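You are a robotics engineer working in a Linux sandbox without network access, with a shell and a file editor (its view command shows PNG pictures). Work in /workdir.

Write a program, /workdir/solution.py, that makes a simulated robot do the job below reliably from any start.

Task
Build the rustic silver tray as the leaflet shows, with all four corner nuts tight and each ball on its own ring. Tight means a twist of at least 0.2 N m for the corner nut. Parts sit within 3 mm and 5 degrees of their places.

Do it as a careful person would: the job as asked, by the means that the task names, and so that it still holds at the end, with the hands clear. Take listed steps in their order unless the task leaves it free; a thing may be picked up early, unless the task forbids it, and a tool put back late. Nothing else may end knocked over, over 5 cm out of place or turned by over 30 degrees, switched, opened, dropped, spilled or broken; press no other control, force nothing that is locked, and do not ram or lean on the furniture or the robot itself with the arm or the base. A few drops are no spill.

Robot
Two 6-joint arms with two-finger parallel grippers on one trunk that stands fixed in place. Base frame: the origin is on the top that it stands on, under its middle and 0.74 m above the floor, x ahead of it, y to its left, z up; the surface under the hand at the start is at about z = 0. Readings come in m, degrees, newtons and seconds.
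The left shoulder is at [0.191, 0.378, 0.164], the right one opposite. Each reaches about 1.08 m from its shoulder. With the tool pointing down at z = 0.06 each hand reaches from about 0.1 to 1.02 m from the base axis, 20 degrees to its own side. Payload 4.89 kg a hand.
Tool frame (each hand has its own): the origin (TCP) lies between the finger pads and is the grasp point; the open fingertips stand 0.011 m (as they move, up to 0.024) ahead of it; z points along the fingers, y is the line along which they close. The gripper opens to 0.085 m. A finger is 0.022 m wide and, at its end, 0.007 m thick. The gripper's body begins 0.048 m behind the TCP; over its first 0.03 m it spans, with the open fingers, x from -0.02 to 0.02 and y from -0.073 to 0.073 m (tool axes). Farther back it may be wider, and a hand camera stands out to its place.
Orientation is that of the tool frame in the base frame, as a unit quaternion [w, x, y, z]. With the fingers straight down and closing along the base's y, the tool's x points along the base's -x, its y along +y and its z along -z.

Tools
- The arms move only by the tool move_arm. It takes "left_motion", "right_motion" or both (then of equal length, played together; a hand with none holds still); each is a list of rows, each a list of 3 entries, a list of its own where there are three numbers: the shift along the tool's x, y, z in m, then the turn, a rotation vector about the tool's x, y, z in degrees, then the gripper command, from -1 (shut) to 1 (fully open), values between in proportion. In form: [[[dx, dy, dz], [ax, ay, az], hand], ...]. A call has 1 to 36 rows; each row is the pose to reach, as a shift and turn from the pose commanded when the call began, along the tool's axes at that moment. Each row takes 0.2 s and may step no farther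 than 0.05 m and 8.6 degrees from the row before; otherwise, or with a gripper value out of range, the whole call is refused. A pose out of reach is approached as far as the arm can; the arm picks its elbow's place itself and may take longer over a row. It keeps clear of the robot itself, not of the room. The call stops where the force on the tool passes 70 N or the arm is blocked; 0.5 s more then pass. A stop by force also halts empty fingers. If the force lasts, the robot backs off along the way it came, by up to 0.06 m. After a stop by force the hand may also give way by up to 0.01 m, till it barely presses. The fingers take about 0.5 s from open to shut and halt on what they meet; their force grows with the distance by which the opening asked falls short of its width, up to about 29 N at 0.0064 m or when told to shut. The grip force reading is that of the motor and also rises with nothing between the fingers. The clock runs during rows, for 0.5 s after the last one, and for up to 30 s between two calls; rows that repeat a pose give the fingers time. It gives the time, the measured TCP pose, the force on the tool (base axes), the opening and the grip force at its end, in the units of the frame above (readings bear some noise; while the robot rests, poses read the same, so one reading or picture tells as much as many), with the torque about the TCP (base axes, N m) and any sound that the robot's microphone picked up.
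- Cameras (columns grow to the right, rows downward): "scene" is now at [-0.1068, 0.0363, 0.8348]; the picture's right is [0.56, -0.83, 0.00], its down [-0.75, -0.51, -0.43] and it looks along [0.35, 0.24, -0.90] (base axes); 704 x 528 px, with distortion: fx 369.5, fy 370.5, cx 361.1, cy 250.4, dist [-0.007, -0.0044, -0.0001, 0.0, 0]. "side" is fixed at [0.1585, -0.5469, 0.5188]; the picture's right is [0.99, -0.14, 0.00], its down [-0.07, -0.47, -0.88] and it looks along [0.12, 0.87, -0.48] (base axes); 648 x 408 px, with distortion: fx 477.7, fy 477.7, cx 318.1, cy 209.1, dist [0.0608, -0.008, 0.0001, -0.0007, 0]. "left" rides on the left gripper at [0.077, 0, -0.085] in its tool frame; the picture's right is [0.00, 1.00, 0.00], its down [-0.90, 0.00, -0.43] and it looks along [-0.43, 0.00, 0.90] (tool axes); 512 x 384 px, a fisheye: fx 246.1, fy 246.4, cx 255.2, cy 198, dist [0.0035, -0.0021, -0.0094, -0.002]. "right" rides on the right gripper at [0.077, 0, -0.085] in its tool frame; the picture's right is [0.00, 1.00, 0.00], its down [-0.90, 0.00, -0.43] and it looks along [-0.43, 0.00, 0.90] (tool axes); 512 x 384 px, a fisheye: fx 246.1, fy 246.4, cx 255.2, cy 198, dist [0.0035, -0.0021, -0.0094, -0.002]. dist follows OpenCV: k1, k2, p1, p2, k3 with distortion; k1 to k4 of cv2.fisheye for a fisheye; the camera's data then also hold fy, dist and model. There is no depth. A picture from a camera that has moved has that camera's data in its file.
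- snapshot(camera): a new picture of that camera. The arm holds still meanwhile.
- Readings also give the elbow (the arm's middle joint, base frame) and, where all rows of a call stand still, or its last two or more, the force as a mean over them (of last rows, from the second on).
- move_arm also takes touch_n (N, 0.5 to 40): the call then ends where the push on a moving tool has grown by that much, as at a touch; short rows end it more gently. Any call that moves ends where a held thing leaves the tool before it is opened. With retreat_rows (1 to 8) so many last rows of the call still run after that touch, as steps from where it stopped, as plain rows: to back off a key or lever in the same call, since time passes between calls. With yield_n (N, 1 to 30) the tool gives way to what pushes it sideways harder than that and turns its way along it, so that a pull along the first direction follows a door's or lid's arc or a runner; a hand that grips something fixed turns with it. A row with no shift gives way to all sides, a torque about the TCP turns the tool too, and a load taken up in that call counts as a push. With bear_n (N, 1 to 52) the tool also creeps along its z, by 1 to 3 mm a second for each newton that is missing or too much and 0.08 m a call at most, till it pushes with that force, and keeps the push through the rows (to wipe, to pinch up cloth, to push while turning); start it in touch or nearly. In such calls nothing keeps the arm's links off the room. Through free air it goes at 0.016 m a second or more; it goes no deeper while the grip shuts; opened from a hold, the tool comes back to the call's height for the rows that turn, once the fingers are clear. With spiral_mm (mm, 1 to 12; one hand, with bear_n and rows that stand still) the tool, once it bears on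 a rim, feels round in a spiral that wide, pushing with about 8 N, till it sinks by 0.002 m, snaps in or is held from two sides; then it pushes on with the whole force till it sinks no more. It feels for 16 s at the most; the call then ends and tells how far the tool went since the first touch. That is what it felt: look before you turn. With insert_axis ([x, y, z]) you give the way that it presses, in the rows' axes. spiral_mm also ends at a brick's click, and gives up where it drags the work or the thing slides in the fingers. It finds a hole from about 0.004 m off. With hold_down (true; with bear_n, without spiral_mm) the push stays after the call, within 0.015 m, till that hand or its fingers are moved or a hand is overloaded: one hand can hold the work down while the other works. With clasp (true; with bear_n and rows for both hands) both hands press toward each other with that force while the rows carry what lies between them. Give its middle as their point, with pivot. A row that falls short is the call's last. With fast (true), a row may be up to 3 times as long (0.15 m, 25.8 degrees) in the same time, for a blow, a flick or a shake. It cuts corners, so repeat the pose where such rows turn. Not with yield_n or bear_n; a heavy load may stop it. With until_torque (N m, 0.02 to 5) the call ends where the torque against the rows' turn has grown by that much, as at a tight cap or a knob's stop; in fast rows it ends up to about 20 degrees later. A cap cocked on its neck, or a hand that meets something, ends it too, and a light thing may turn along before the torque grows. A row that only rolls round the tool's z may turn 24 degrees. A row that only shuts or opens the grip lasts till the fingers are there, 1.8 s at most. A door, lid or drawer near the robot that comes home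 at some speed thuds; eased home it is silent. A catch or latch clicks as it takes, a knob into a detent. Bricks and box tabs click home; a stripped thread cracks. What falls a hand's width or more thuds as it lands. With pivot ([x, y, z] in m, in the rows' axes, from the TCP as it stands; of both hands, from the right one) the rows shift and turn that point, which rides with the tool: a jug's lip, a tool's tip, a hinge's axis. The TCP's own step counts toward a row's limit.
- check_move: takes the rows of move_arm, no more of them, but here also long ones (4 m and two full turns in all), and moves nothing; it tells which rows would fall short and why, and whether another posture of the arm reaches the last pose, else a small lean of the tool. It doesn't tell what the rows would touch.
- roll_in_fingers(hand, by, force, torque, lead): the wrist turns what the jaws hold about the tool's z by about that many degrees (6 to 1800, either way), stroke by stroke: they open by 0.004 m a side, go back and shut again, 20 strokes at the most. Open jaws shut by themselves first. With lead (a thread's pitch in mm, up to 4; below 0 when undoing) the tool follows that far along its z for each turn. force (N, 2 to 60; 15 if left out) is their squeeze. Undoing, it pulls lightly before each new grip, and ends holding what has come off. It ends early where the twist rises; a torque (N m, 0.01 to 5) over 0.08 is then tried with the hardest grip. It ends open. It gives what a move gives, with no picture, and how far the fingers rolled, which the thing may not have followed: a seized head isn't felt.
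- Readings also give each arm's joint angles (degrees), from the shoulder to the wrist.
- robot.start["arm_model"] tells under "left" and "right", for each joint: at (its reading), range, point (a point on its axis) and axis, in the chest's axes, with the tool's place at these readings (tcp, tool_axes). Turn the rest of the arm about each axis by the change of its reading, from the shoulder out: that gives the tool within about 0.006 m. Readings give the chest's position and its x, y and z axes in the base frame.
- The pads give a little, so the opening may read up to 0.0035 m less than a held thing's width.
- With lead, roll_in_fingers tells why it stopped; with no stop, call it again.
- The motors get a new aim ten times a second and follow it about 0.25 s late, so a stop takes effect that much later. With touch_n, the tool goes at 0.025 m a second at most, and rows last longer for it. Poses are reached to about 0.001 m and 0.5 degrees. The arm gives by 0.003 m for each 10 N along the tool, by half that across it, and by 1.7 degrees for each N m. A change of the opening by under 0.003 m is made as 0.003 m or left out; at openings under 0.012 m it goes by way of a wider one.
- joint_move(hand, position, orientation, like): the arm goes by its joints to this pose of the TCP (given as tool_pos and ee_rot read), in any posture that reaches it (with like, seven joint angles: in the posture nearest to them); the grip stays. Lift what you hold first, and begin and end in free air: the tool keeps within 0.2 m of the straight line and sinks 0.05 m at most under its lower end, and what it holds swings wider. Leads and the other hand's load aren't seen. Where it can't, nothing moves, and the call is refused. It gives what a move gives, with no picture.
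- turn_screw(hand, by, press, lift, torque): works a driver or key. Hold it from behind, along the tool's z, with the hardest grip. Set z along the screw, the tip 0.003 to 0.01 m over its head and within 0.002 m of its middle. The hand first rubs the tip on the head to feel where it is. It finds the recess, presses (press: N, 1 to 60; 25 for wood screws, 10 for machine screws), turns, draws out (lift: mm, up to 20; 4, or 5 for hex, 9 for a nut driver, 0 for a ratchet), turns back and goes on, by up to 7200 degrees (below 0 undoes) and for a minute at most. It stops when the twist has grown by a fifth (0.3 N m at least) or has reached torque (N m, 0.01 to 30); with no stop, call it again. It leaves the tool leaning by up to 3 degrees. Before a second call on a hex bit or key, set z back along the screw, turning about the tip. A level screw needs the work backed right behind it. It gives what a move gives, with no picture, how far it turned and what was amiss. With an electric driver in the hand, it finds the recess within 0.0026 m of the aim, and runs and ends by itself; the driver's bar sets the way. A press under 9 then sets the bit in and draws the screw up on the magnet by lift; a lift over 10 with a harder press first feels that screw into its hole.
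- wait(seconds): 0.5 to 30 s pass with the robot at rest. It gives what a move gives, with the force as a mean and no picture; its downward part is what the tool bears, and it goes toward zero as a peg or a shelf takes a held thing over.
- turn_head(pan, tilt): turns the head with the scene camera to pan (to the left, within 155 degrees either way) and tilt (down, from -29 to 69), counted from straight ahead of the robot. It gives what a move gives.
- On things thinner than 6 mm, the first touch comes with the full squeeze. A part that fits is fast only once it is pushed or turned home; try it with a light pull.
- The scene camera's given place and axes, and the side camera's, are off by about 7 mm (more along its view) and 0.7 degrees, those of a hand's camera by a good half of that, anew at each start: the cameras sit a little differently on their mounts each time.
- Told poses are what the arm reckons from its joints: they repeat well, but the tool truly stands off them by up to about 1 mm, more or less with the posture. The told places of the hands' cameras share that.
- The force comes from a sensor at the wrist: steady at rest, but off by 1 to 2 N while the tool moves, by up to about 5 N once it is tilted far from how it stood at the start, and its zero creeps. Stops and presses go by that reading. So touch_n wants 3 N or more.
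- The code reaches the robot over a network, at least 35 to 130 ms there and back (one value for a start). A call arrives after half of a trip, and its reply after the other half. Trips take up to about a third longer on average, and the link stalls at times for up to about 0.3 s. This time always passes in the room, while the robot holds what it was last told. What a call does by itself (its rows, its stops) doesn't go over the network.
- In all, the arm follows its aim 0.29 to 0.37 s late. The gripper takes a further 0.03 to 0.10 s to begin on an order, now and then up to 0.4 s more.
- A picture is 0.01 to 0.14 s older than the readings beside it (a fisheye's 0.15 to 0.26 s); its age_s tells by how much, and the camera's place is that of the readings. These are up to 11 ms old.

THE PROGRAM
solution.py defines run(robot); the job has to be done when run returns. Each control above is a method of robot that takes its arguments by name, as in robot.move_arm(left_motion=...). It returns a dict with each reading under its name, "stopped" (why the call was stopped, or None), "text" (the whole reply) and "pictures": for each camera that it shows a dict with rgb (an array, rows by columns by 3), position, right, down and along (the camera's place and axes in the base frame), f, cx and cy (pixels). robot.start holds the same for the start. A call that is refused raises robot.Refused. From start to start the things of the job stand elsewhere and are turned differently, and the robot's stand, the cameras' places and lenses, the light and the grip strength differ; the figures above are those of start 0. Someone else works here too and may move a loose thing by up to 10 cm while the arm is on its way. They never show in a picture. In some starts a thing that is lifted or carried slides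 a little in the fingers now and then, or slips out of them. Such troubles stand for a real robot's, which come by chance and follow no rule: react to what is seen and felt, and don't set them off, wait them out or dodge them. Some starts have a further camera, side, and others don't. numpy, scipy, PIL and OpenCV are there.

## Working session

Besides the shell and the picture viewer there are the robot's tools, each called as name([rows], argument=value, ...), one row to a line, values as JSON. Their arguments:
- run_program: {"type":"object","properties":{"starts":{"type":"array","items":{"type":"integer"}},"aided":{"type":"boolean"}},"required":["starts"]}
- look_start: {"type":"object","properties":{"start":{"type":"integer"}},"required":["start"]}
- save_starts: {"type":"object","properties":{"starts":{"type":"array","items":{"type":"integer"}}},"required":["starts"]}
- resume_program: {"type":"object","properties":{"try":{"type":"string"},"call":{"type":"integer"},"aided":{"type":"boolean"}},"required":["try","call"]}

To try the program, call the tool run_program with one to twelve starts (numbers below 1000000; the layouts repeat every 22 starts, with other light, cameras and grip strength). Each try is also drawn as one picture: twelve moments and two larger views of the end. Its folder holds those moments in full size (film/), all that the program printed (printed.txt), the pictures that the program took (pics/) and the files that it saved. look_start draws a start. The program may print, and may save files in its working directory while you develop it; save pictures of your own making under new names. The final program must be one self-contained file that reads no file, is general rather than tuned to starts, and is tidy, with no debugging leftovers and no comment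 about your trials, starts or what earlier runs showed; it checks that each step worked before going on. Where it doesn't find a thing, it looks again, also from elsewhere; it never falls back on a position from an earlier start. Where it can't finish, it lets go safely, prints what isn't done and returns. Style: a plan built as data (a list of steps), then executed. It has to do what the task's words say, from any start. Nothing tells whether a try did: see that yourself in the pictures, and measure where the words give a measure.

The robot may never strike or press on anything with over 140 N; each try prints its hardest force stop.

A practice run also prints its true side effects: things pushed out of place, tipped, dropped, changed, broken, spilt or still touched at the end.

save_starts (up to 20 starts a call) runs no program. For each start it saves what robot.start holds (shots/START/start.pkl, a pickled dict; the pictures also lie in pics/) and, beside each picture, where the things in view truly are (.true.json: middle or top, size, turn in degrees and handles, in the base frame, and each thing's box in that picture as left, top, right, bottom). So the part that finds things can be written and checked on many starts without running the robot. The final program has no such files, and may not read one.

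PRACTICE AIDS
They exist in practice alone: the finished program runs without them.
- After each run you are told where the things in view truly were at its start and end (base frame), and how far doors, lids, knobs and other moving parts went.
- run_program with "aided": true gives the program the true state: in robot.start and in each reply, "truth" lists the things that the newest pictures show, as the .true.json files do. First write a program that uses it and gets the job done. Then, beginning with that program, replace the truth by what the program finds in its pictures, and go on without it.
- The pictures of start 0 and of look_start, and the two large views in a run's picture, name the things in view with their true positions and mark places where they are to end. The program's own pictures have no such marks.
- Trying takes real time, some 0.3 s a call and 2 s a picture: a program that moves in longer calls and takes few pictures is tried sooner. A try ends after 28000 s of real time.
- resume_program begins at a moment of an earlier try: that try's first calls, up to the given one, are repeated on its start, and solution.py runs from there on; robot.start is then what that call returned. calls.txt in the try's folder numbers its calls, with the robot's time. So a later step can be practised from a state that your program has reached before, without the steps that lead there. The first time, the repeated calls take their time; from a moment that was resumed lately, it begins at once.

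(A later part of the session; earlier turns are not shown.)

```bash
cd /workdir && cat src/5_bench.py src/7_plan.py
```

```text
# ---------------------------------------------------------------- what is on the bench

KIT = {LONG_SLAT: 4, SHORT_SLAT: 2, HANDLE: 2, NUT: 4, RING: 4,
       WHITE_BALL: 1, LARGE_BALL: 1, SMALL_BALL: 1, GOLD_BALL: 1}
BARE_PEGS = tuple(Thing(PEG, shift(*peg, FLOOR.height)) for peg in PEGS)
MAP_CELL, MAP_CORNER = 0.004, np.array([0.0, -1.0])
HOVER_HEIGHT = 0.15
MOUNT_SPREAD = [0.003, 0.003, 0.005, 0.4, 0.4, 0.4]


class Bench:
    """Finds the tray and the loose parts, and keeps track of them."""

    def __init__(self, robot):
        readings = dict(robot.start)
        self.arms = [Arm(robot, hand, readings) for hand in SIDES]
        self.tray = None
        self.mounted = []
        self.loose = []
        self.refuted = []
        self.free_map = None
        self.back = 0.7
        self.ends = (-1.0, 1.0)

    def use(self, arm):
        for other in self.arms:
            if other is not arm:
                other.park()
        return arm

    def built(self):
        """The parts on the tray, in the base frame."""
        return [thing.moved(self.tray.pose) for thing in self.mounted]

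    def mount(self, thing):
        """Notes a part as built in."""
        self.set_mounted(self.mounted + [thing.moved(inverse(self.tray.pose))])
        self.loose = [other for other in self.loose if self.could_be_loose(other)]

    def set_mounted(self, things):
        """With parts on it, the tray is seen by its pegs, and once rings hide these, by the top of its frame."""
        rim = tuple(thing for thing in things if thing.kind.shape in ('slat', 'nut') and thing.pose[2, 3] > 0.03)
        marks = rim if any(thing.kind is RING for thing in things) else BARE_PEGS
        self.mounted, self.tray = things, replace(self.tray, kind=TRAY, marks=marks)

    def known(self, kind):
        """The loose parts of a kind, upright or not."""
        return [thing for thing in self.loose if kind in (thing.kind, thing.kind.upright)]

    def wanted(self, kind):
        """How many parts of a kind are still to be built in."""
        return KIT[kind] - sum(thing.kind is kind for thing in self.mounted)

    def missing(self, kind):
        return self.wanted(kind) > len(self.known(kind))

    def solids(self, things):
        """These things, with the floor's boards and all that is built on them."""
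        boards = (self.tray.pose @ shift(z=FLOOR.height / 2), [FLOOR.length / 2, FLOOR.width / 2, FLOOR.height / 2], 0.0)
        return Obstacles(self.built() + things, [boards])

    def could_be_loose(self, thing):
        """Whether any of a thing's kind are left, and its spot is not taken by the tray."""
        taken = self.solids([]).distance(apply(thing.pose, spine(thing.kind))) < 0.002
        return self.wanted(thing.kind.upright or thing.kind) > 0 and not taken

    def look_alikes(self, kind):
        """The kind, with the loose ones that might be taken for it, both upright and toppled."""
        kinds = [other for other in KIT
                 if self.wanted(other) and other.colour == kind.colour and (other.length > 0.1) == (kind.length > 0.1)]
        return kinds + [TOPPLED[other] for other in kinds if other in TOPPLED]

    def on_tray(self, thing):
        over = abs(apply(inverse(self.tray.pose) @ thing.pose, spine(thing.kind))[:, :2])
        return (over < [FLOOR.length / 2 + 0.01, FLOOR.width / 2 + 0.01]).all(axis=1).any()

    def obstacles(self, but=None, signs=False):
        """All known things but one, the leaflet, and if asked the signs behind the mats."""
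        extra = [(shift(self.back + 0.025) @ turn(y=31) @ shift(0.05, 0, 0.15), [0.05, 2, 0.16], 0.0)]
        if signs:
            extra.append((shift(self.back + 0.01), [0.01, 2, 0.04], 0.0))
        return Obstacles([self.tray, *self.built(), *(thing for thing in self.loose if thing is not but)], extra)

    def overview(self, arm, pose):
        self.use(arm).opening = FULL_GAP
        arm.travel(arm.raised(pose, pose[2, 3]), pose[2, 3])
        return arm.look()

    def plausible(self, thing, view):
        """Whether a sighting can be a loose part, and is no print, no glint in mid-air and no known illusion."""
        x, y, z = thing.pose[:3, 3]
        on_bench = x < self.back + 0.1 and self.ends[0] < y < self.ends[1] and -0.006 < z < 0.1
        refutals = sum(thing.kind is other.kind and overlap(thing, other) for other in self.refuted)
        if not on_bench or refutals > 1 or not self.could_be_loose(thing):
            return False
        if thing.kind.length > 0.1:
            return True
        bearers = self.solids([other for other in self.loose if other.kind.length > 0.1 or other.kind is RING])
        rests = z < 0.018 or bearers.distance(thing.pose[None, :3, 3]) < 0.006
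        return rests and (view.stands_out(thing) or (bool(self.mounted) and self.on_tray(thing)))

    def note(self, things, view):
        """Adds what was seen in a view to the known loose parts, and returns it."""
        seen = distinct(thing for thing in things if self.plausible(thing, view))
        older = [thing for thing in self.loose
                 if not any(thing.kind.colour == new.kind.colour and overlap(thing, new) for new in seen)]
        self.loose = distinct(older + seen)
        return seen

    def scan(self, view, kinds, radius):
        """Notes the parts of these kinds that lie on the bench under a view."""
        view = view.without(self.built()) if self.mounted else view
        middle = shift(*view.tool[:2, 3], MAT_TOP)
        return self.note([thing for kind in kinds for thing in detect(view, Thing(kind, middle), radius)], view)

    def survey(self):
        """Looks along the bench from its middle outward, and calibrates both hand cameras on the floor."""
        views, floors = [], []
        for arm in self.arms:
            for aside in (0.1, 0.3, 0.5, 0.7):
                view = self.overview(arm, shift(0.335, aside * arm.side, 0.3) @ DOWN)
                views.append(view)
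                floors += detect(view, Thing(FLOOR, shift(*view.tool[:2, 3]), marks=BARE_PEGS), 0.2)
        if not floors:
            raise Trouble('the floor is not in sight')
        self.tray = distinct(floors)[0]
        for arm in sorted(self.arms, key=lambda arm: -np.linalg.norm(arm.base - self.tray.pose[:2, 3])):
            self.calibrate(arm)
        seen = [thing for view in views for thing in self.scan(view, KIT, 0.23)]
        ends = [abs(thing.pose[0, 0]) * LONG_SLAT.length / 2 + thing.pose[0, 3] for thing in seen if thing.kind is LONG_SLAT]
        if not ends:
            raise Trouble('no long slat is in sight')
        self.back = np.median(ends) + 0.012
        self.map_bench(views)
        seen = distinct(thing for thing in seen
                        if thing.pose[0, 3] < self.back + 0.01 and self.ends[0] < thing.pose[1, 3] < self.ends[1])
        self.loose = [thing for kind, count in KIT.items() for thing in [t for t in seen if t.kind is kind][:count]]

    def views_of_tray(self, arm):
        """Tool poses from which an arm sees the whole tray, from three sides."""
        out = self.tray.pose[:2, 3] - arm.base
        point = arm.base + unit(out) * np.clip(np.linalg.norm(out), 0.3, 0.76)
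        over = shift(*point) @ turn(z=np.degrees(np.arctan2(out[1], out[0])))
        return [over @ shift(0, y, z) @ turn(z=yaw) @ DOWN
                for y, z, yaw in ((0.06, 0.2, 0), (0, 0.15, 100), (0, 0.15, -100), (-0.06, 0.2, 0))]

    def calibrate(self, arm):
        """Finds how a hand's camera really sits: where the floor is the same in views from all sides."""
        views = []
        for pose in self.views_of_tray(arm):
            self.use(arm).travel(pose, 0.16)
            views.append(arm.look())
        seen = detect(views[0], self.tray, 0.15)
        if not seen:
            raise Trouble('the floor is no longer where it was')
        spread = [0.01, 0.01, 0, 0, 0, 3]
        floor = fit(seen[0], views, spread, (10, 6, 4, 2, 2), MOUNT_SPREAD)
        floor = fit(replace(floor, pose=level(floor.pose)), views, spread, (4, 2, 2), MOUNT_SPREAD)
        if min(match(floor, [view]) for view in views) < 0.7:
            arm.mount[:] = 0
            raise Trouble(f'the {arm.hand} camera\'s views of the floor disagree')
        self.tray = floor

    def track(self, views):
        """Refines the tray's pose in these views. Returns whether they show it about where it was."""
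        if self.tray.marks[0].kind is PEG:
            views = [view.without(self.built()) for view in views]
        tray = refit(self.tray, views, lying_spread(TRAY))
        if not sure(tray) or apart(tray.pose, self.tray.pose) > 0.01:
            return False
        self.tray = replace(tray, pose=level(tray.pose))
        return True

    def find_tray(self, arm):
        """Looks at the tray from above, from more sides if need be. Returns the view that shows it.

        The pegs' pattern repeats itself, so a tray that has moved has to show itself whole.
        """
        for pose in self.views_of_tray(arm):
            self.use(arm).travel(pose, 0.3 if arm.held else 0.2)
            view = arm.look().without([arm.load()] if arm.held else [])
            if self.track([view]):
                return view
            for tray in detect(view, self.tray, 0.15):
                if np.sum(view.shares(tray) > 0.35) >= max(4, len(tray.marks) - 1):
                    self.tray = replace(tray, pose=level(tray.pose))
                    return view
        raise Trouble('the tray is not in sight')

    def look_twice(self, arm, point, yaw=0, height=0.23):
        """Views of a spot from two sides."""
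        out = point - arm.base
        point = arm.base + unit(out) * np.clip(np.linalg.norm(out) + 0.03, 0.31, 0.74)
        over = shift(*point, height) @ turn(z=arm.heading(point) + yaw)
        self.use(arm).opening = FULL_GAP
        views = []
        for side in (1, -1):
            arm.travel(arm.raised(over @ shift(0.03 * side, 0.06 * side) @ DOWN, height))
            views.append(arm.look())
        return views

    def look_round(self, arm, kind, point):
        """Looks for a missing part round a spot, however it may lie there, and for its neighbours."""
        for yaw in (0, 90):
            views = self.look_twice(arm, point, yaw)
            self.scan(views[0], [other for other in KIT if self.wanted(other) and other not in self.look_alikes(kind)], 0.16)
            self.note([thing for other in self.look_alikes(kind) for thing in detect_anywhere(views, other, point, 0.16)], views[0])
            if not self.missing(kind):
                return

    def refute(self, arm, thing):
        """Forgets a thing that has proved not to lie as it was seen, and looks round for it."""
        self.loose.remove(thing)
        self.refuted.append(thing)
        self.look_round(arm, thing.kind.upright or thing.kind, thing.pose[:2, 3])

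    def search(self, kind):
        """Looks over the tray and then over the whole bench, till all parts of a kind are accounted for."""
        middle = self.tray.pose[:2, 3]
        if self.mounted:
            self.look_round(min(self.arms, key=lambda arm: np.linalg.norm(arm.base - middle)), kind, middle)
        for x, height, yaw in [(0.3, 0.28, 0), (0.2, 0.22, 90), (0.42, 0.22, 0)]:
            for arm in sorted(self.arms, key=lambda arm: -arm.tool[0, 3]):
                for y in np.arange(0.02, abs(self.ends[arm.side > 0]), 0.65 * height) * arm.side:
                    pose = shift(x, y, height) @ turn(z=np.copysign(yaw, y - arm.base[1])) @ DOWN
                    if self.missing(kind) and arm.leeway(pose) > 0:
                        self.scan(self.overview(arm, pose), self.look_alikes(kind), 0.9 * height)
        if self.missing(kind):
            self.refuted = []

    def map_bench(self, views):
        """Notes for each cell of the bench its distance from anything that is neither bare bench nor the floor."""
        cells = np.moveaxis(np.indices((160, 500)), 0, -1) * MAP_CELL + MAP_CORNER
        ground = np.dstack([cells, np.full(cells.shape[:2], MAT_TOP / 2)])
        on_floor = abs(apply(inverse(self.tray.pose), ground)[..., :2])
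        free = (on_floor < [FLOOR.length / 2 + 0.006, FLOOR.width / 2 + 0.006]).all(axis=2)
        for view in views:
            pixels = view.project(ground)
            near = abs(ground[..., 1] - view.tool[1, 3]) < 0.22
            free |= near & view.shows(pixels) & is_colour(sample(view.tones, pixels), 'bench')
        free &= ground[..., 0] < self.back + 0.028
        free = cv2.morphologyEx(free.astype(np.uint8), cv2.MORPH_CLOSE, np.ones((4, 4), np.uint8))
        self.free_map = cv2.distanceTransform(free, cv2.DIST_L2, 5) * MAP_CELL
        bare = ground[self.free_map > 0.015][:, 1]
        self.ends = (min(bare.min(), 0.0) - 0.04, max(bare.max(), 0.0) + 0.04)

    def margin(self, kind, poses):
        """How much free bench there is round a part at each of these poses."""
        grid = [(x * kind.length / 2, y * kind.width / 2, 0, 1) for x in np.linspace(-1, 1, 15) for y in np.linspace(-1, 1, 9)]
        x, y = np.moveaxis((poses[..., :2, :] @ np.transpose(grid) - MAP_CORNER[:, None]) / MAP_CELL, -2, 0)
        return ndimage.map_coordinates(self.free_map, [x, y], order=1).min(axis=-1)


def spine(kind):
    """Points through the middle of a part."""
    reach = max(0.0, kind.length / 2 - 0.02)
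    return np.linspace([-reach, 0, kind.height / 2], [reach, 0, kind.height / 2], 25)


def anchors(kind):
    """The points of a part that have to meet the tray: a slat's holes, or the middle."""
    return [(*hole, 0) for hole in holes(kind)] if kind.shape == 'slat' else [(0, 0, 0)]


def misfit(thing, place):
    """How far, on the level, a part is from a place, whichever way round it lies."""
    points = apply(thing.pose, anchors(thing.kind))[:, :2]
    wanted = apply(place, anchors(thing.kind))[:, :2]
    return min(np.linalg.norm(points - order, axis=1).max() for order in (wanted, wanted[::-1]))


# ---------------------------------------------------------------- the plan

@dataclass
class Step:
    """One step of the job: a skill of the builder, with the kind of part and its place on the floor."""
    title: str
    skill: str
    arguments: tuple = ()


def make_plan():
    plan = [Step('find the parts', 'survey'), Step('lay the floor within reach', 'position_floor')]
    x, y = POSTS[0]
    for layer, kind in enumerate([LONG_SLAT, SHORT_SLAT, LONG_SLAT, HANDLE], 1):
        for count, side in enumerate((1, -1), 1):
            place = shift(0, side * y) if kind is LONG_SLAT else shift(side * x) @ turn(z=90)
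            plan.append(Step(f'layer {layer}: {kind.name} {count}', 'fit_in', (kind, shift(z=layer * FLOOR.height) @ place)))
    for count, post in enumerate(POSTS, 1):
        plan.append(Step(f'cap nut {count}', 'fasten', (NUT, shift(*post, 5 * FLOOR.height))))
    for count, peg in enumerate(PEGS, 1):
        plan.append(Step(f'ring {count}', 'fit_in', (RING, shift(*peg, FLOOR.height))))
    balls = []
    for kind, peg in zip([WHITE_BALL, LARGE_BALL, SMALL_BALL, GOLD_BALL], PEGS):
        radius = kind.width / 2
        sunk = radius - np.sqrt(radius ** 2 - RING_BORE ** 2)
        balls.append((kind, shift(*peg, FLOOR.height + RING.height - sunk)))
    plan += [Step(kind.name, 'fit_in', (kind, place)) for kind, place in balls]
    plan += [Step(f'check the {kind.name}', 'check', (kind, place)) for kind, place in balls]
    return plan + [Step('take the hands away', 'withdraw')]


ATTEMPTS = 12


def carry_out(builder, step):
    """Tries a step, and again after clearing up whatever went wrong. Returns whether it was done."""
    builder.route = None
    for arm in builder.arms:
        arm.mishaps.clear()
    for attempt in range(ATTEMPTS):
        try:
            if attempt:
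                builder.recover()
            getattr(builder, step.skill)(*step.arguments)
            print('done:', step.title)
            return True
        except Trouble as trouble:
            print(f'{step.title}: {trouble}')
    return False


def run(robot):
    builder, plan = Builder(robot), make_plan()
    for index, step in enumerate(plan):
        if not carry_out(builder, step):
            carry_out(builder, plan[-1])
            print('not done:', '; '.join(left.title for left in plan[index:-1] or [step]))
            return
    print('the tray is built')
```

```bash
cd /workdir && sed -n 1,270p src/6_skills.py
```

```text
# ---------------------------------------------------------------- handling the parts

LINE_UP_HEIGHT = POST_TOP + 0.006
TOLERANCE = {'slat': 0.0007, 'nut': 0.0005, 'ring': 0.0006, 'ball': 0.002}
THREAD_PITCH, STROKE_GAP = 0.00125, 0.034
SNUG_TORQUE, TIGHT_TORQUE, AIMED_TORQUE = 0.14, 0.2, 0.26
NUT_GRIP = next(grips(NUT))[1]


class Builder(Bench):
    """The skills that the plan's steps call on."""

    def __init__(self, robot):
        super().__init__(robot)
        self.vacated = []
        self.route = None

    def post_strain(self, floors):
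        """The cost of working on the four posts of a floor at each of these poses."""
        posts = (floors @ np.array([(*post, 0, 1) for post in POSTS]).T)[..., :2, :]
        out = np.array([np.linalg.norm(posts - arm.base[:, None], axis=-2) for arm in self.arms])
        costs = np.interp(out, [0.229, 0.233, 0.28, 0.5, 0.55, 0.888, 0.892], [10, 1.5, 0, 0, 4, 5, 12]).min(axis=0)
        return (costs + np.interp(out.min(axis=0), [SHOULDER_SWEEP, SHOULDER_SWEEP + 0.01], [100, 0])).sum(axis=-1)

    def floor_path(self):
        """The poses by which the floor slides and turns over bare bench to where its posts are easiest to reach."""
        steps = np.arange(-16, 17)
        slides = np.array([[shift(x, y) for y in 0.01 * steps] for x in 0.01 * steps])
        poses = slides[:, :, None] @ np.array([self.tray.pose @ turn(z=yaw) for yaw in 6.5 * steps])
        room = self.margin(FLOOR, poses)
        toll = 4 * np.maximum(0.02 - room, 0) + 2 * (room < 0.003)
        lengths = 0.03 * np.linalg.norm(np.indices((3, 3, 3)) - 1, axis=0)
        effort = np.full(room.shape, 1e6)
        effort[16, 16, 16] = 0
        for _ in range(80):
            effort = np.minimum(effort, ndimage.grey_erosion(effort, structure=-lengths, mode='nearest') + toll)
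        cost = effort + self.post_strain(poses) + 60 * np.maximum(0.026 - room, 0) + 10 * (room < 0.01) + 0.8 * (effort > 0)
        cells = [np.array(np.unravel_index(cost.argmin(), cost.shape))]
        effort = np.pad(effort, 1, constant_values=1e6)
        while (cells[-1] != 16).any():
            x, y, yaw = cells[-1]
            around = effort[x:x + 3, y:y + 3, yaw:yaw + 3] + np.where(lengths > 0, lengths, 1e6)
            cells.append(cells[-1] + np.unravel_index(around.argmin(), around.shape) - 1)
        return [poses[tuple(cell)] for cell in reversed(cells)]

    def slide_floor(self, path):
        """Takes the floor by a middle peg along the path, as far as one grip allows."""
        obstacles, gap, options = self.obstacles(), PEG.width + 0.012, []
        for arm, peg, spin in itertools.product(self.arms, BARE_PEGS[1:3], spins(PEG)):
            grip = peg.pose @ spin @ shift(z=finger_reach(gap)) @ DOWN
            way = list(itertools.takewhile(lambda tool: arm.leeway(tool) > 0.002, (floor @ grip for floor in path)))
            if len(way) > 1:
                cost = strain(arm, way[0], gap, obstacles) + self.blindness(way[0]) + apart(way[-1], shift(*arm.base))
                options.append((cost - len(way), arm, grip, len(way)))
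        if not options:
            raise Trouble('no peg of the floor is within reach')
        _, arm, grip, count = min(options, key=lambda option: option[0])
        self.use(arm).opening = gap
        arm.travel(arm.raised(path[0] @ grip, HOVER_HEIGHT))
        if self.track([arm.look()]) and np.linalg.norm(self.tray.pose[:2] - path[0][:2], axis=0).max() < 0.02:
            arm.settle(shift(z=0.012) @ self.tray.pose @ grip, 0.001)
            arm.lower(shift(z=-0.004) @ self.tray.pose @ grip)
            arm.set_opening(0.0)
            if abs(arm.gap - PEG.width) < 0.004:
                grip = inverse(self.tray.pose) @ shift(z=0.0005) @ arm.tool
                way = [floor @ grip for floor in path[1:count]]
                arm.play([pose for ends in zip([arm.tool, *way], way) for pose in line(*ends, 0.008)], touch_n=15)
                self.tray = replace(self.tray, pose=level(arm.tool @ inverse(grip)))
            arm.set_opening(gap)
            arm.go(arm.raised(arm.tool, HOVER_HEIGHT))
        self.find_tray(arm)

    def position_floor(self):
        """Moves the floor to where every post is within reach and clear of the arms' shoulders."""
        for _ in range(4):
            path = self.floor_path()
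            if len(path) == 1:
                break
            self.slide_floor(path)
        if self.post_strain(self.tray.pose) >= 100:
            raise Trouble('the floor still lies too near an arm')

    def blindness(self, tool):
        """The cost of the tray's marks that the camera would not see from above this tool pose."""
        x, y, _ = apply(inverse(tool) @ self.tray.pose, [mark.pose[:3, 3] for mark in self.tray.marks]).T
        return 0.25 * np.sum((x < -0.06) | (x > 0.135) | (abs(y) > 0.2))

    def route_to_tray(self, thing, place):
        at_goal = self.obstacles(thing)

        def drawback(arm, tool):
            if thing.kind is not NUT:
                return self.blindness(tool)
            first, last = stroke_range(arm, tool, at_goal) if tilt_of(tool) < 1 else (0, 0)
            return self.blindness(tool) + (200 / (last - first) + 0.005 * abs(first + last) if last - first > 40 else np.inf)

        goals = landings(thing.kind, self.tray.pose @ place)
        return best_route(self.arms, thing, goals, self.obstacles(thing, signs=True), at_goal, drawback)

    def free_spots(self, kind):
        """Poses for a part to be set down: where others of its kind lay, and on bare bench from the middle outward."""
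        obstacles = self.obstacles(signs=True)
        grid = [shift(x, y) for y in sorted(np.arange(-0.5, 0.501, 0.025), key=abs) for x in (0.32, 0.38, 0.26)]
        bare = [spot for spot in grid if self.margin(kind, spot) > 0.025 and apart(spot, self.tray.pose) > 0.2 + kind.length / 2]
        vacated = [level(thing.pose, thing.pose[2, 3]) for thing in self.vacated if thing.kind is kind]
        return [spot for spot in vacated + bare if obstacles.distance(apply(spot, spine(kind))) > kind.width / 2 + 0.015]

    def route_to_bench(self, things, kind, place):
        """The way for one of these things to a spot from which, upright, it can go on to its place; or None."""
        spots = (spot for spot in self.free_spots(kind) if cost_of(self.route_to_tray(Thing(kind, spot), place)) < 8)
        routes = []
        for spot in itertools.islice(spots, 8):
            for thing in things:
                obstacles = self.obstacles(thing, signs=True)
                routes.append(best_route(self.arms, thing, landings(thing.kind, spot), obstacles, obstacles,
                                         lambda arm, tool: 0.1 * tilt_of(tool)))
            if min(map(cost_of, routes)) < 9:
                break
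        return min(routes, key=cost_of, default=None)

    def choose(self, kind, place):
        """The route for the next part of a kind, and whether it leads straight to the place.

        A part that has fallen on the tray or on other parts goes first.
        """
        if not self.known(kind):
            self.search(kind)
        if not self.known(kind):
            raise Trouble(f'no loose {kind.name} is in sight')
        things = [thing for thing in self.known(kind) if self.on_tray(thing) or thing.pose[2, 3] > 0.016] or self.known(kind)
        routes = [self.route_to_tray(thing, place) for thing in things if thing.kind is kind]
        if any(routes):
            return min(filter(None, routes), key=lambda route: route.cost - 2 * route.thing.score), True
        route = self.route_to_bench(things, kind, place)
        if route is None:
            self.make_room(things)
            raise Trouble(f'no arm can take the {kind.name} as it lies')
        return route, False

    def make_room(self, things):
        """Presses the fingertips on one of these things and draws it away from its neighbours.

        They are all forgotten, so that they are looked for afresh.
        """
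        options = []
        for thing in (thing for thing in things if thing.kind.shape != 'ball'):
            obstacles, gap = self.obstacles(thing, signs=True), 2.6 * BAR_RADIUS * (thing.kind is HANDLE)
            moves = [shift(*turn(z=angle)[:2, 0] * way) for angle in range(0, 360, 30) for way in (0.008, 0.016, 0.024)]
            rooms = [min(obstacles.distance(apply(move @ thing.pose, spine(thing.kind))), thing.kind.width / 2 + 0.02)
                     - 0.1 * np.linalg.norm(move[:2, 3]) for move in moves]
            move = moves[np.argmax(rooms)]
            for arm, spin, lean in itertools.product(self.arms, spins(thing.kind), (0, 20, -20)):
                tips = thing.pose @ spin @ shift(z=thing.kind.height + 0.011 * abs(np.sin(np.radians(lean))))
                tool = tips @ turn(y=180 + lean) @ shift(z=-finger_reach(gap))
                cost = sum(strain(arm, pose, gap, obstacles) for pose in (tool, move @ tool)) + 0.1 * abs(lean)
                options.append((cost - 500 * max(rooms), arm, tool, gap, move, thing))
        cost, arm, tool, gap, move, thing = min(options, key=lambda option: option[0], default=[np.inf] * 6)
        self.loose = [other for other in self.loose if other not in things]
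        self.refuted += things
        if cost < np.inf:
            self.use(arm).opening = gap
            arm.travel(shift(z=0.015) @ tool)
            if arm.lower(shift(z=-0.006) @ tool, 3):
                arm.bear_down([arm.tool] * 2 + line(arm.tool, move @ arm.tool, 0.004))
            self.look_round(arm, thing.kind.upright or thing.kind, thing.pose[:2, 3])

    def examine(self, route):
        """Looks at a route's thing from aside and from above. Returns whether it lies as the route expects."""
        arm, expected, tool = self.use(route.arm), route.thing, route.taking()
        arm.opening = min(opening_to_take(expected.kind) + 0.02, FULL_GAP)
        height = max(HOVER_HEIGHT, tool[2, 3] + 0.1)
        above = arm.raised(tool, height)
        asides = [arm.raised(above @ shift(x, y), height) for x in (-0.05, 0.0) for y in (0.06, -0.06)]
        aside = max(asides, key=lambda pose: min(arm.leeway(pose), 0.005))
        arm.travel(aside)
        views = [arm.look()]
        arm.go(above)
        views.append(arm.look())
        thing = measure(expected, views)
        if not (sure(thing, 0.12) and any(view.has_colours(thing) for view in views)):
            self.refute(arm, expected)
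            return False
        self.loose[self.loose.index(expected)] = thing
        route.thing = thing
        change = untwist(inverse(expected.pose) @ thing.pose)
        return np.linalg.norm(change[:3]) < 0.006 and np.linalg.norm(change[3:]) < 5

    def grasp(self, route):
        """Takes a route's thing and lifts it."""
        arm, thing, tool = route.arm, route.thing, route.taking()
        arm.opening = opening_to_take(thing.kind)
        arm.settle(shift(z=thing.kind.height + 0.008) @ tool, 0.0007)
        touched = arm.lower(tool)
        if arm.tool[2, 3] < tool[2, 3] + 0.005:
            if touched:
                arm.go(shift(z=0.001) @ arm.tool)
            arm.set_opening(0.0)
        if abs(arm.gap - thing.kind.width) > 0.004:
            arm.mishaps.append(tool)
            self.free_hand(arm)
            self.refute(arm, thing)
            raise Trouble(f'the fingers missed the {thing.kind.name}')
        self.loose.remove(thing)
        if not self.on_tray(thing) and thing.pose[2, 3] < 0.013 and tilt_of(thing.pose) < 3:
            self.vacated.append(thing)
        arm.held = Thing(thing.kind, inverse(route.grip) @ shift(z=tool[2, 3] - arm.tool[2, 3]))
        arm.go(arm.raised(arm.tool, max(0.085, arm.tool[2, 3] + 0.04) + 0.05 * self.on_tray(thing)))
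        self.inspect(arm)

    def inspect(self, arm):
        """Checks that the part is still held, and measures how it lies in the fingers. Returns the view past it."""
        kind = arm.held.kind
        if arm.gap < kind.width - 0.004:
            raise Trouble(f'the {kind.name} slipped out of the fingers')
        view = arm.look()
        thing = arm.load()
        if kind.upright is None:
            if not thing.score:
                if kind.shape == 'slat' and refit(thing, [view], [0.004, 0.001, 0, 0, 0, 0]).score < 0.5:
                    thing = moved_lengthwise(thing, [view], 0.1)
                thing = fit(thing, [view], [0.003, 0.001, 0, 0, 0, 0 if is_round(kind) else 0.2])
            slid = fit(thing, [view], [0.004, 0, 0.004 * is_round(kind), 0, 0, 0], (10, 6, 4, 2, 2))
            if np.linalg.norm(slid.pose[:3, 3] - thing.pose[:3, 3]) > 0.0015 and slid.score > match(thing, [view]) + 0.08:
                thing = slid
        askew = apart(thing.pose, arm.load().pose) > 0.015
        arm.held = thing.moved(inverse(view.tool))
        if askew:
            raise Trouble(f'the {kind.name} lies far off its place in the fingers')
        return view.without([thing])

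    def carry(self, arm, goal):
        """Takes the held part to a pose of the tool, no higher than the things on the way require."""
        obstacles, load = self.obstacles(), apply(arm.held.pose, spine(arm.held.kind))
        points = np.vstack([load, hand_points(arm.held.kind.width)])

        def clear(tool):
            return (obstacles.distance(apply(tool, points)) > 0.02 and obstacles.distance(apply(tool, load)) > 0.035
                    and (arm.held.kind.length < 0.1 or arm.room(tool, apply(tool, load)) > 0))

        heights = (height for height in (0.13, 0.16, 0.2) if all(map(clear, arm.swing(goal, height)[::3])))
        arm.travel(goal, next(heights, 0.3))

    def line_up(self, arm, place):
        """Brings the held part over its place, just above the height of the posts, as the camera sees both."""
        kind = arm.held.kind

        def goal(height=LINE_UP_HEIGHT):
            return shift(z=height - place[2, 3]) @ self.tray.pose @ place @ inverse(arm.held.pose)

        overhead = 0.125 if any(thing.kind is HANDLE for thing in self.mounted) else 0.1
        self.carry(arm, arm.raised(goal(), goal(overhead)[2, 3]))
        views = [self.inspect(arm)]
        if not self.track(views):
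            views = [self.find_tray(arm)]
        if apart(arm.tool, goal()) > 0.005 or arm.tool[2, 3] > goal(overhead)[2, 3] + 0.02:
            self.carry(arm, arm.raised(goal(), goal(overhead)[2, 3]))
        for _ in range(4):
            if arm.leeway(goal()) < -0.005:
                raise Trouble(f'the place of the {kind.name} is out of reach')
            arm.settle(goal(), TOLERANCE[kind.shape], apply(arm.held.pose, anchors(kind)))
            self.track(views + [self.inspect(arm)])
            if misfit(arm.load(), self.tray.pose @ place) < 1.2 * TOLERANCE[kind.shape]:
                break

    def let_go(self, arm):
        """Opens the fingers and rises. Returns the part as it was left."""
        thing = arm.load()
        arm.set_opening(opening_to_leave(thing.kind))
```

```bash
cd /workdir && sed -n 270,520p src/6_skills.py; cat devrun.py; cat exp3.py
```

```text
        arm.set_opening(opening_to_leave(thing.kind))
        arm.held = None
        if thing.kind.upright:
            arm.go(arm.tool @ shift(z=-0.04))
        arm.go(arm.raised(arm.tool, HOVER_HEIGHT + 0.02))
        return thing

    def set_down(self, arm, goal):
        """Leaves the held part on the bench, in this pose."""
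        kind = arm.held.kind
        tool = off_the_bench(goal @ inverse(arm.held.pose), opening_to_leave(kind), 0.0)
        self.carry(arm, shift(z=0.03) @ tool)
        arm.lower(shift(z=-0.006) @ tool)
        thing = self.let_go(arm)
        if kind.upright:
            self.look_round(arm, kind.upright, goal[:2, 3])
        else:
            self.loose.append(replace(thing, score=0.9))

    def put_aside(self, arm):
        """Sets the held part down at the handiest free spot."""
        kind, grip, obstacles = arm.held.kind, inverse(arm.held.pose), self.obstacles(signs=True)
        goals = [goal for spot in self.free_spots(kind.upright or kind) for goal in landings(kind, spot)]
        if not goals:
            raise Trouble(f'there is no room to set the {kind.name} down')
        self.set_down(arm, min(goals, key=lambda goal: strain(arm, goal @ grip, opening_to_leave(kind), obstacles)
                               + apart(goal, arm.tool) + 0.002 * abs(wrap(yaw_of(goal @ grip) - yaw_of(arm.tool)))))

    def bring(self, kind, place):
        """Gets a part of the kind lined up over the place. Returns the arm that holds it, and the place as turned for it."""
        for _ in range(8):
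            route, direct = self.choose(kind, place)
            turned = inverse(self.tray.pose) @ route.goal
            if self.examine(route):
                self.grasp(route)
                if direct:
                    self.route = replace(route, goal=turned)
                    self.line_up(route.arm, turned)
                    return route.arm, turned
                self.set_down(route.arm, route.goal)
        raise Trouble(f'the {kind.name} is never where it was last seen')

    def above(self, arm, place):
        """How far the held part is above its place."""
        return arm.load().pose[2, 3] - place[2, 3]

    def press_home(self, arm, place, within):
        """Lowers the held part, feeling for the way where it is held up. Returns whether it came this near its place."""
        for _ in range(3):
            arm.lower(shift(z=-self.above(arm, place) - 0.003) @ arm.tool)
            if self.above(arm, place) < within:
                return True
            arm.feel_round()
        return self.above(arm, place) < within

    def sighted(self, arm, kind, place, least=0.5):
        """Looks at a place from two sides. If a part sits there, notes it as built in. Returns whether it does."""
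        views = self.look_twice(arm, (self.tray.pose @ place)[:2, 3], height=0.2)
        if not self.track([view.without([Thing(kind, self.tray.pose @ place)]) for view in views]):
            self.find_tray(arm)
        expected = self.tray.pose @ place
        spread = [0.003, 0.003, 0.003, 0, 0, 0] if is_round(kind) else [0.002, 0.002, 0.003, 0, 2, 1]
        thing = refit(Thing(kind, expected), views, spread)
        heights = apply(thing.pose, anchors(kind))[:, 2] - expected[2, 3]
        seen = thing.score > (0.28 if kind is HANDLE else least) and any(view.has_colours(thing) for view in views)
        if not seen or misfit(thing, expected) > (0.0035 if kind is RING else 0.006) or abs(heights).max() > 0.004:
            return False
        self.mount(Thing(kind, shift(*thing.pose[:2, 3], expected[2, 3]) if is_round(kind) else expected))
        return True

    def confirm(self, arm, kind, place):
        """Checks by sight that the part just let go sits at its place, and notes it as built in."""
        view = arm.look()
        if is_round(kind) and self.track([view.without([Thing(kind, self.tray.pose @ place)])]):
            thing = fit(Thing(kind, self.tray.pose @ place), [view], [0.003, 0.003, 0, 0, 0, 0])
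            if sure(thing) and view.has_colours(thing) and misfit(thing, self.tray.pose @ place) < 0.003:
                return self.mount(thing)
        if not self.sighted(arm, kind, place, 0.35):
            raise Trouble(f'the {kind.name} does not sit at its place')

    def arrived(self, kind, place):
        """Whether a part sits at its place although the last attempt to bring it there ended in trouble."""
        return self.route is not None and self.sighted(self.route.arm, kind, place)

    def slip_on(self, arm, place):
        """Works the held slat over its posts' tips and shoulders. Returns whether it got down to its place."""
        arm.lower(shift(z=POST_SHOULDER + 0.003 - arm.load().pose[2, 3]) @ arm.tool)
        for _ in range(3):
            arm.feel_round()
            if arm.gap < LONG_SLAT.width - 0.004:
                raise Trouble(f'the {arm.held.kind.name} slipped out of the fingers')
            if arm.load().pose[2, 3] < POST_SHOULDER - 0.002:
                arm.lower(shift(z=-self.above(arm, place) - 0.003) @ arm.tool, 6)
            if self.above(arm, place) < 0.006:
                return True
        return False

    def nest(self, arm, place):
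        """Lowers the held ring round its peg, or the held ball on its ring. Returns whether it rests at its place."""
        kind = arm.held.kind
        ready = shift(z=0.012 - self.above(arm, place)) @ arm.tool
        arm.go(ready)
        arm.settle(ready, TOLERANCE[kind.shape], apply(arm.held.pose, anchors(kind)))
        if kind is RING:
            return self.press_home(arm, place, 0.002)
        return arm.lower(shift(z=-0.022) @ ready) and self.above(arm, place) < 0.007

    def fit_in(self, kind, place):
        """Slips a slat or a handle over two posts, or sets a ring or a ball at its peg."""
        if self.arrived(kind, place):
            return
        arm, place = self.bring(kind, place)
        lower = self.slip_on if kind.shape == 'slat' else self.nest
        if not lower(arm, place):
            arm.go(arm.raised(arm.tool, 0.125))
            self.line_up(arm, place)
            if not lower(arm, place):
                raise Trouble(f'the {kind.name} does not go down to its place')
        self.let_go(arm)
        self.confirm(arm, kind, place)

    def check(self, kind, place):
        """Looks at a ball once more, and puts it back if it has left its ring."""
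        arm = max(self.arms, key=lambda arm: arm.tool[0, 3])
        self.set_mounted([thing for thing in self.mounted if thing.kind is not kind])
        if not self.sighted(arm, kind, place):
            self.fit_in(kind, place)

    def regain_nut(self):
        """Feels for a nut on the post of the last attempt. Returns whether the fingers now hold one there."""
        arm, tool = self.use(self.route.arm), self.tray.pose @ self.route.goal @ NUT_GRIP
        arm.opening = opening_to_take(NUT)
        arm.travel(arm.raised(tool, HOVER_HEIGHT))
        self.track([arm.look()])
        tool = self.tray.pose @ self.route.goal @ NUT_GRIP
        arm.settle(shift(z=0.035) @ tool, 0.0007)
        if not arm.lower(tool):
            arm.set_opening(0.0)
            if abs(arm.gap - NUT.width) < 0.002:
                arm.held = Thing(NUT, inverse(NUT_GRIP))
                return True
            arm.set_opening(opening_to_take(NUT))
        arm.go(arm.raised(arm.tool, HOVER_HEIGHT))
        return False

    def fasten(self, kind, place):
        """Sets a cap nut on a post and screws it tight."""
        if self.route is None or not self.regain_nut():
            if not self.press_home(*self.bring(kind, place), 0.0092):
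                raise Trouble('the cap nut does not go onto the post')
        arm, place = self.route.arm, self.route.goal
        try:
            self.screw(arm, place)
        finally:
            self.let_go(arm)
        self.mount(Thing(kind, self.tray.pose @ place))

    def screw(self, arm, place):
        """Turns the held nut down its post, stroke by stroke, till the torque measured at rest shows it tight."""
        seated = self.tray.pose @ place @ NUT_GRIP
        first, last = stroke_range(arm, seated, self.obstacles())
        seated[:2, 3] = arm.load().pose[:2, 3]
        start = seated @ turn(z=first)
        arm.go(shift(z=arm.tool[2, 3] - start[2, 3]) @ start)

        def regrip():
            back = helix(arm.tool, wrap(yaw_of(arm.tool) - yaw_of(start) + 90) - 90, 23)
            arm.play([arm.tool, *back, start, start, start], [STROKE_GAP] * (len(back) + 3) + [0.0])
            if arm.gap < NUT.width - 0.004:
                raise Trouble('the cap nut came off the post')

        turned = 0
        while not arm.play(helix(arm.tool, last - first, 23), until_torque=SNUG_TORQUE):
            turned += last - first
            if turned > 9 * 360:
                raise Trouble('the cap nut does not take the thread')
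            regrip()
        self.tighten(arm, regrip, last - first)

    def tighten(self, arm, regrip, stroke):
        """Turns on in small steps. A weak grip slips before the aimed torque, and adds a brisk stroke instead."""
        torques = []
        for _ in range(4):
            arm.set_opening(STROKE_GAP)
            zero = arm.torque
            regrip()
            for pose in helix(arm.tool, min(50, stroke), 5):
                arm.play([pose])
                torques.append(arm.torque - zero)
                if torques[-1] > AIMED_TORQUE:
                    return
            regrip()
            arm.play(helix(arm.tool, stroke, 23), until_torque=1.5 * AIMED_TORQUE)
            if max(torques) > TIGHT_TORQUE:
                return
        raise Trouble('the cap nut does not get tight')

    def free_hand(self, arm):
        """Lifts a hand clear and sets down whatever it holds. Returns the part that it has lost, if any."""
        lost = None
        if arm.held and arm.gap < arm.held.kind.width - 0.004:
            lost, arm.held = arm.load(), None
        elif arm.held is None and arm.tool[2, 3] < 0.13:
            arm.set_opening(min(FULL_GAP, max(arm.opening, arm.gap + 0.008)))
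        arm.go(arm.raised(arm.tool, max(HOVER_HEIGHT, arm.tool[2, 3])))
        if arm.held:
            self.put_aside(arm)
        return lost

    def recover(self):
        """Frees both hands, and looks for what fell."""
        for arm in self.arms:
            arm.mishaps += [arm.aim] * (arm.aim is not None)
            lost = self.free_hand(arm)
            if lost:
                kind = lost.kind.upright or lost.kind
                self.look_round(arm, kind, lost.pose[:2, 3])
                if self.missing(kind):
                    self.search(kind)

    def withdraw(self):
        """Takes both hands, empty, away from the bench."""
        for arm in self.arms:
            self.free_hand(arm)
        for arm in self.arms:
            arm.park()


def cost_of(route):
    return route.cost if route else np.inf


def stroke_range(arm, tool, obstacles):
    """How far the open fingers can roll backward and forward from this pose on a post."""
    def free(angle):
        rolled = tool @ turn(z=angle)
        return arm.leeway(rolled) > 0.001 and obstacles.distance(apply(rolled, hand_points(STROKE_GAP))) > 0.002

    return [max(itertools.takewhile(free, range(0, 91 * sense, 10 * sense)), key=abs, default=0) for sense in (-1, 1)]


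def helix(tool, angle, pace):
    """The poses by which a hand rolls so far, following a nut along its thread."""
    angles = np.linspace(0, angle, int(abs(angle) / pace) + 2)[1:]
    return [tool @ shift(z=THREAD_PITCH * angle / 360) @ turn(z=angle) for angle in angles]
"""dev wrapper: tracing, state snapshots for resume"""
import sys,pickle,glob,time,traceback,os
import prog as P
from prog import *
np.set_printoptions(precision=2,suppress=True,linewidth=200)
class Proxy:
    def __init__(s,r): s.r=r;s.n=0;s.start=r.start;s.Refused=r.Refused;s.truth=None
    def __getattr__(s,k):
        if k.startswith('__'): raise AttributeError(k)
        f=getattr(s.r,k)
        def g(*a,**kw):
            s.n+=1;r=f(*a,**kw)
            if k=='snapshot': s.truth=r.get('truth');s.truth=s.truth.get('things') if isinstance(s.truth,dict) else s.truth
            if k=='move_arm' and not {'until_torque','touch_n','bear_n'}&set(kw) and len(list(kw.values())[0])==1 and sys._getframe(2).f_code.co_name=='tighten': log('  twist',round(r[list(kw)[0][:-7]+'_moment'][2]-sys._getframe(2).f_locals['zero'],2))
            if 'sound' in r['text'] or 'hear' in r['text']: log('  SOUND',[l for l in r['text'].split('\n') if 'sound' in l or 'hear' in l])
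            if 'until_torque' in kw and r['stopped']: log('  torque stop',kw['until_torque'],r['stopped'][:60],r['left_moment'],r['right_moment'])
            elif r['stopped'] and 'as was asked' not in r['stopped']: log('  STOP',r['stopped'][:150])
            return r
        return g
    def __getstate__(s): return {'n':s.n}
LOG=[];RB=[type("N",(),{"n":0})];FITS=[];View.call=0
def log(*a): LOG.append(f'[{RB[0].n}] '+' '.join(map(str,a)))
def ps(p): return f"({p[0,3]*1e3:.1f},{p[1,3]*1e3:.1f},{p[2,3]*1e3:.1f} y{yaw_of(p):.2f} t{tilt_of(p):.1f})"
def tw(p): return untwist(p)*[1e3,1e3,1e3,1,1,1]
def truth(a):
    T=[t for t in (RB[0].truth or []) if 'centre' in t]
    c=apply(a.load().pose,[0,0,a.held.kind.height/2 if a.held.kind is not HANDLE else .022])
    t=min(T,key=lambda t:np.linalg.norm(t['centre']-c),default=None)
    if t is None or np.linalg.norm(t['centre']-c)>.03: return ''
    return 'TRUE-est %s tilt %s'%(np.round((t['centre']-c)@a.tool[:3,:3]*1e3,1),t.get('tilt'))
def wrapm(cls,name,fn):
    old=getattr(cls,name)
    def new(self,*a,**k):
        r=old(self,*a,**k);fn(self,r,*a,**k);return r
    setattr(cls,name,new)
def looked(s,v): v.call=RB[0].n
wrapm(Arm,'look',looked)
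_fit=P.fit
def fit2(thing,views,spread,*a,**k):
    r=_fit(thing,views,spread,*a,**k)
    who=[sys._getframe(i).f_code.co_name for i in range(1,7)]
    if not {'detect','detect_anywhere'}&set(who):
        for v in views: FITS.append((v.call,v.mount.copy(),v.tool,np.packbits(v.clear),r.kind.name,r.pose,r.score,[(m.kind.name,m.pose) for m in r.marks],next(w for w in who if w not in('refit','<genexpr>','<listcomp>','best_fit'))))
    return r
P.fit=fit2
wrapm(Bench,'survey',lambda s,r:log('survey back %.3f'%s.back,np.round(s.ends,2),ps(s.tray.pose),'\n'+'\n'.join(f'   {k.name}: '+' '.join(f'{ps(t.pose)}{t.score:.2f}' for t in s.loose if t.kind is k) for k in KIT)))
wrapm(Bench,'calibrate',lambda s,r,a:log('calib',a.hand,a.mount*[1e3,1e3,1e3,1,1,1],ps(s.tray.pose),'%.2f'%s.tray.score))
wrapm(Bench,'track',lambda s,r,v,*a:log('  track',r,len(v),ps(s.tray.pose),'%.2f'%s.tray.score))
wrapm(Bench,'note',lambda s,r,*a:s.free_map is not None and log('  note',' '.join(f'{t.kind.name}{ps(t.pose)}{t.score:.2f}' for t in r)))
def bestf(): return max(FITS[-4:],key=lambda f:f[6])
wrapm(Builder,'sighted',lambda s,r,*a:log('  sighted',r,'z %.1f'%(bestf()[5][2,3]*1e3),'t%.1f'%tilt_of(bestf()[5]),'%.2f'%bestf()[6]))
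wrapm(Bench,'find_tray',lambda s,r,a:log('  find_tray',ps(s.tray.pose),'%.2f'%s.tray.score))
wrapm(Builder,'nest',lambda s,r,a,p:log('  nest',r,'%.1f'%(s.above(a,p)*1e3)))
wrapm(Builder,'regain_nut',lambda s,r:log('  regain',r))
_tr=Arm.travel
def trv(s,g,h=.2):
    if s.held: log('  carry',h)
    _tr(s,g,h)
Arm.travel=trv
wrapm(Builder,'floor_path',lambda s,r:log('path',len(r),ps(r[0]),ps(r[-1]),'strain %.2f -> %.2f'%(s.post_strain(r[0]),s.post_strain(r[-1]))))
wrapm(Builder,'choose',lambda s,r,k,p:log('choose',k.name,r[0].arm.hand,'cost %.2f'%r[0].cost,ps(r[0].thing.pose),'tool',ps(r[0].taking()),'->' if r[1] else 'RELAY '+r[0].thing.kind.name,ps(r[0].goal@r[0].grip)))
wrapm(Builder,'examine',lambda s,r,ro:log('  examine',r,ps(ro.thing.pose),'%.2f'%ro.thing.score))
wrapm(Builder,'inspect',lambda s,r,a:log('  held',tw(a.held.pose@turn(x=180)),'%.2f'%a.held.score,'gap',a.gap,truth(a)))
wrapm(Builder,'press_home',lambda s,r,a,p,w:log('  pressed',r,'%.1f'%(s.above(a,p)*1e3),'misfit %.2f'%(1e3*_mis(a.load(),s.tray.pose@p))))
wrapm(Arm,'lower',lambda s,r,g,*a:r and log('  touch',ps(s.tool),'dz %.1f'%(1e3*(s.tool[2,3]-g[2,3]))))
def hz(a): return 'held z %.1f'%(1e3*(a.tool@a.held.pose)[2,3]) if a.held else ''
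def ft(a): return f"grip {a.readings[a.hand+'_gripper_force']} F{np.array(a.readings[a.hand+'_wrist_force'])} M{np.array(a.readings[a.hand+'_moment'])} gap {a.gap}"
wrapm(Arm,'feel_round',lambda s,r,*a:log('  bear',hz(s),ft(s)))
wrapm(Builder,'slip_on',lambda s,r,a,p:log('  slip_on',r,hz(a),ft(a)))
wrapm(Builder,'screw',lambda s,r,a,p:log('  screwed',hz(a),ft(a)))
_mis=P.misfit
def mis(t,p):
    r=_mis(t,p)
    if sys._getframe(1).f_code.co_name in('line_up','confirm','sighted'): log('  misfit %.2f'%(r*1e3),sys._getframe(1).f_code.co_name,'%.2f'%t.score,tw(inverse(p)@t.pose))
    return r
P.misfit=mis
KINDS={k.name:k for k in [*vars(P).values(),*TOPPLED.values()] if isinstance(k,Kind)}
P.Kind.__reduce__=lambda k:(kind_named,(k.name,))
def kind_named(n): return KINDS[n]
def near(p,r=.2):
    return '; '.join('%s(%.0f,%.0f,%.0f y%s t%s)'%(t.get('name','')[:12],*np.array(t['centre'])*1e3,t.get('yaw'),t.get('tilt')) for t in (RB[0].truth or []) if 'centre' in t and np.linalg.norm(np.array(t['centre'][:2])-p)<r and (t.get('tilt') or 0)>3)
wrapm(Bench,'look_round',lambda s,r,a,k,p:log('  looked round',k.name,np.round(p*1e3),'missing',s.missing(k),'TILTED',near(p,.3)))
wrapm(Bench,'search',lambda s,r,k:log('  searched',k.name,'missing',s.missing(k)))
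wrapm(Builder,'make_room',lambda s,r,t:log('  made room',[x.kind.name+ps(x.pose) for x in t]))
def saboteur(robot,odds):
    import zlib
    rng=np.random.default_rng(zlib.crc32(robot.start['pictures']['left']['rgb'].tobytes())+odds.get('seed',0));st={'held':False,'n':-1}
    old=Arm.follow
    def follow(a,path):
        if a.held is None: st['held']=False;return old(a,path)
        if not st['held'] or sys._getframe(2).f_code.co_name=='grasp':
            st['held']=True;st['n']=rng.choice(3,p=odds.get('when',[.35,.55,.1])) if rng.random()<odds.get(a.held.kind.shape,0) else -1
        st['n']-=1
        if st['n']!=-1 or sys._getframe(2).f_code.co_name=='screw': return old(a,path)
        k=rng.integers(len(path));path=(path+[path[-1]]*2)[:k+3]
        a.play(path,[0.0]*(k+1)+[a.held.kind.width+.012]*2);a.set_opening(0.0);log('  SABOTAGE',a.held.kind.name,ps(a.load().pose))
        raise Trouble('slipped (sabotage)')
    Arm.follow=follow
def go(robot,resume=None,stop=None,hook=None,sabotage=None):
    if sabotage: saboteur(robot,sabotage)
    rb=RB[0]=Proxy(robot);plan=make_plan();first=0
    said=[]
    def say(*a):
        log('##',*a)
        if ': ' in a[0]:
            'sabotage' in a[0] or print(rb.n,a[0][:70]);said.append(a[0])
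            if said.count(a[0])>=4 and 'slipped' not in a[0]: raise SystemError('repeated trouble')
    P.print=say
    if resume:
        first=resume[1];b=pickle.load(open(glob.glob(f'/workdir/runs/{resume[0]}*/state{first}.pkl')[0],'rb'));rb.n=b.arms[0].robot.n
        for a in b.arms: a.robot=rb
        b.arms[0].readings.update({k:v for k,v in robot.start.items() if k in b.arms[0].readings})
    else: b=Builder(rb)
    t0=time.time()
    try:
        if hook: hook(b)
        for i,st in list(enumerate(plan))[first:stop]:
            log('== step',i,st.title,'clock',b.arms[0].readings['clock'],'real %.0f'%(time.time()-t0))
            if not carry_out(b,st): print('FAILED at',i,st.title);break
            b.arms[0].readings.pop('pictures',None)
            pickle.dump(b,open(f'state{i+1}.pkl','wb'))
    except SystemError as e: print(e)
    except Exception: print(traceback.format_exc()[-1500:])
    finally:
        print('real %.0f'%(time.time()-t0));open('log.txt','w').write('\n'.join(LOG));pickle.dump(FITS,open('fits.pkl','wb'))
import devrun,pickle
from devrun import *
TN=TOPPLED[NUT];REC=[]
def fz(a): return a.readings[a.hand+'_wrist_force'][2]
def shots(b,arm,p,tag,pose):
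    V=b.look_twice(arm,p,0)+b.look_twice(arm,p,90);REC.append((tag,'far',[v.call for v in V],pose));return V
def hook(b):
    arm=b.use(b.arms[1]);nuts=sorted(b.known(NUT),key=lambda t:-t.pose[0,3]);print([ps(t.pose) for t in nuts])
    spots=[(shift(.40,.03,.008),20),(shift(.33,.09,.008),-100),(shift(.42,.14,.008),140),(shift(.30,.17,.008),-30)]
    for i,(nut,(spot,yaw)) in enumerate(zip(nuts,spots)):
      try:
        cost,grip=list(grips(NUT))[-1];ob=b.obstacles(nut,signs=True)
        spin=min(spins(NUT),key=lambda s:strain(arm,nut.pose@s@grip,.04,ob))
        r=Route(0,arm,nut,spin,grip,None)
        if not b.examine(r): print('no nut',i);continue
        z0=fz(arm);b.grasp(r);print('weight',z0-fz(arm));REC.append((i,'held up',[RB[0].n],arm.load().pose))
        goals=[spot@turn(z=yaw)@shift(z=.015)@turn(y=s*68)@shift(z=-.01) for s in (1,-1)]
        k=int(np.argmin([tilt_of(g@grip) for g in goals]));b.set_down(arm,goals[k]);b.loose.pop()
        pose=spot@turn(z=yaw+180*k);V=shots(b,arm,spot[:2,3],i,pose)
        t=fit(Thing(TN,pose),V,[.01,.01,0,0,0,3],(10,6,4,2,2));print(i,'laid',ps(pose),ps(t.pose),'%.2f'%t.score)
        b.loose.append(t);ob=b.obstacles(t,signs=True)
        sp=level(spot,.008)
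        r=best_route([arm],t,landings(TN,sp),ob,ob,lambda a,tool:.1*tilt_of(tool))
        tool=r.taking();arm.opening=.06;above=arm.raised(tool,.15);arm.travel(above@shift(0,.06));v1=arm.look();arm.go(above);v2=arm.look();REC.append((i,'near',[v1.call,v2.call],t.pose))
        b.grasp(r);print('gap',arm.gap,'grip',tw(r.grip));REC.append((i,'held side',[RB[0].n],arm.load().pose))
        goal=r.goal
        if i==3: goal=goal@turn(y=85)
        tool=off_the_bench(goal@inverse(arm.held.pose),opening_to_leave(TN),0.0);b.carry(arm,shift(z=.03)@tool);arm.lower(shift(z=-.006)@tool);b.let_go(arm)
        V=shots(b,arm,spot[:2,3],i,sp);b.loose.append(Thing(NUT,sp))
      except Trouble as e: print(i,e);b.free_hand(arm)
    pickle.dump(REC,open('rec.pkl','wb'));print([(r[0],r[1],r[2]) for r in REC])
```

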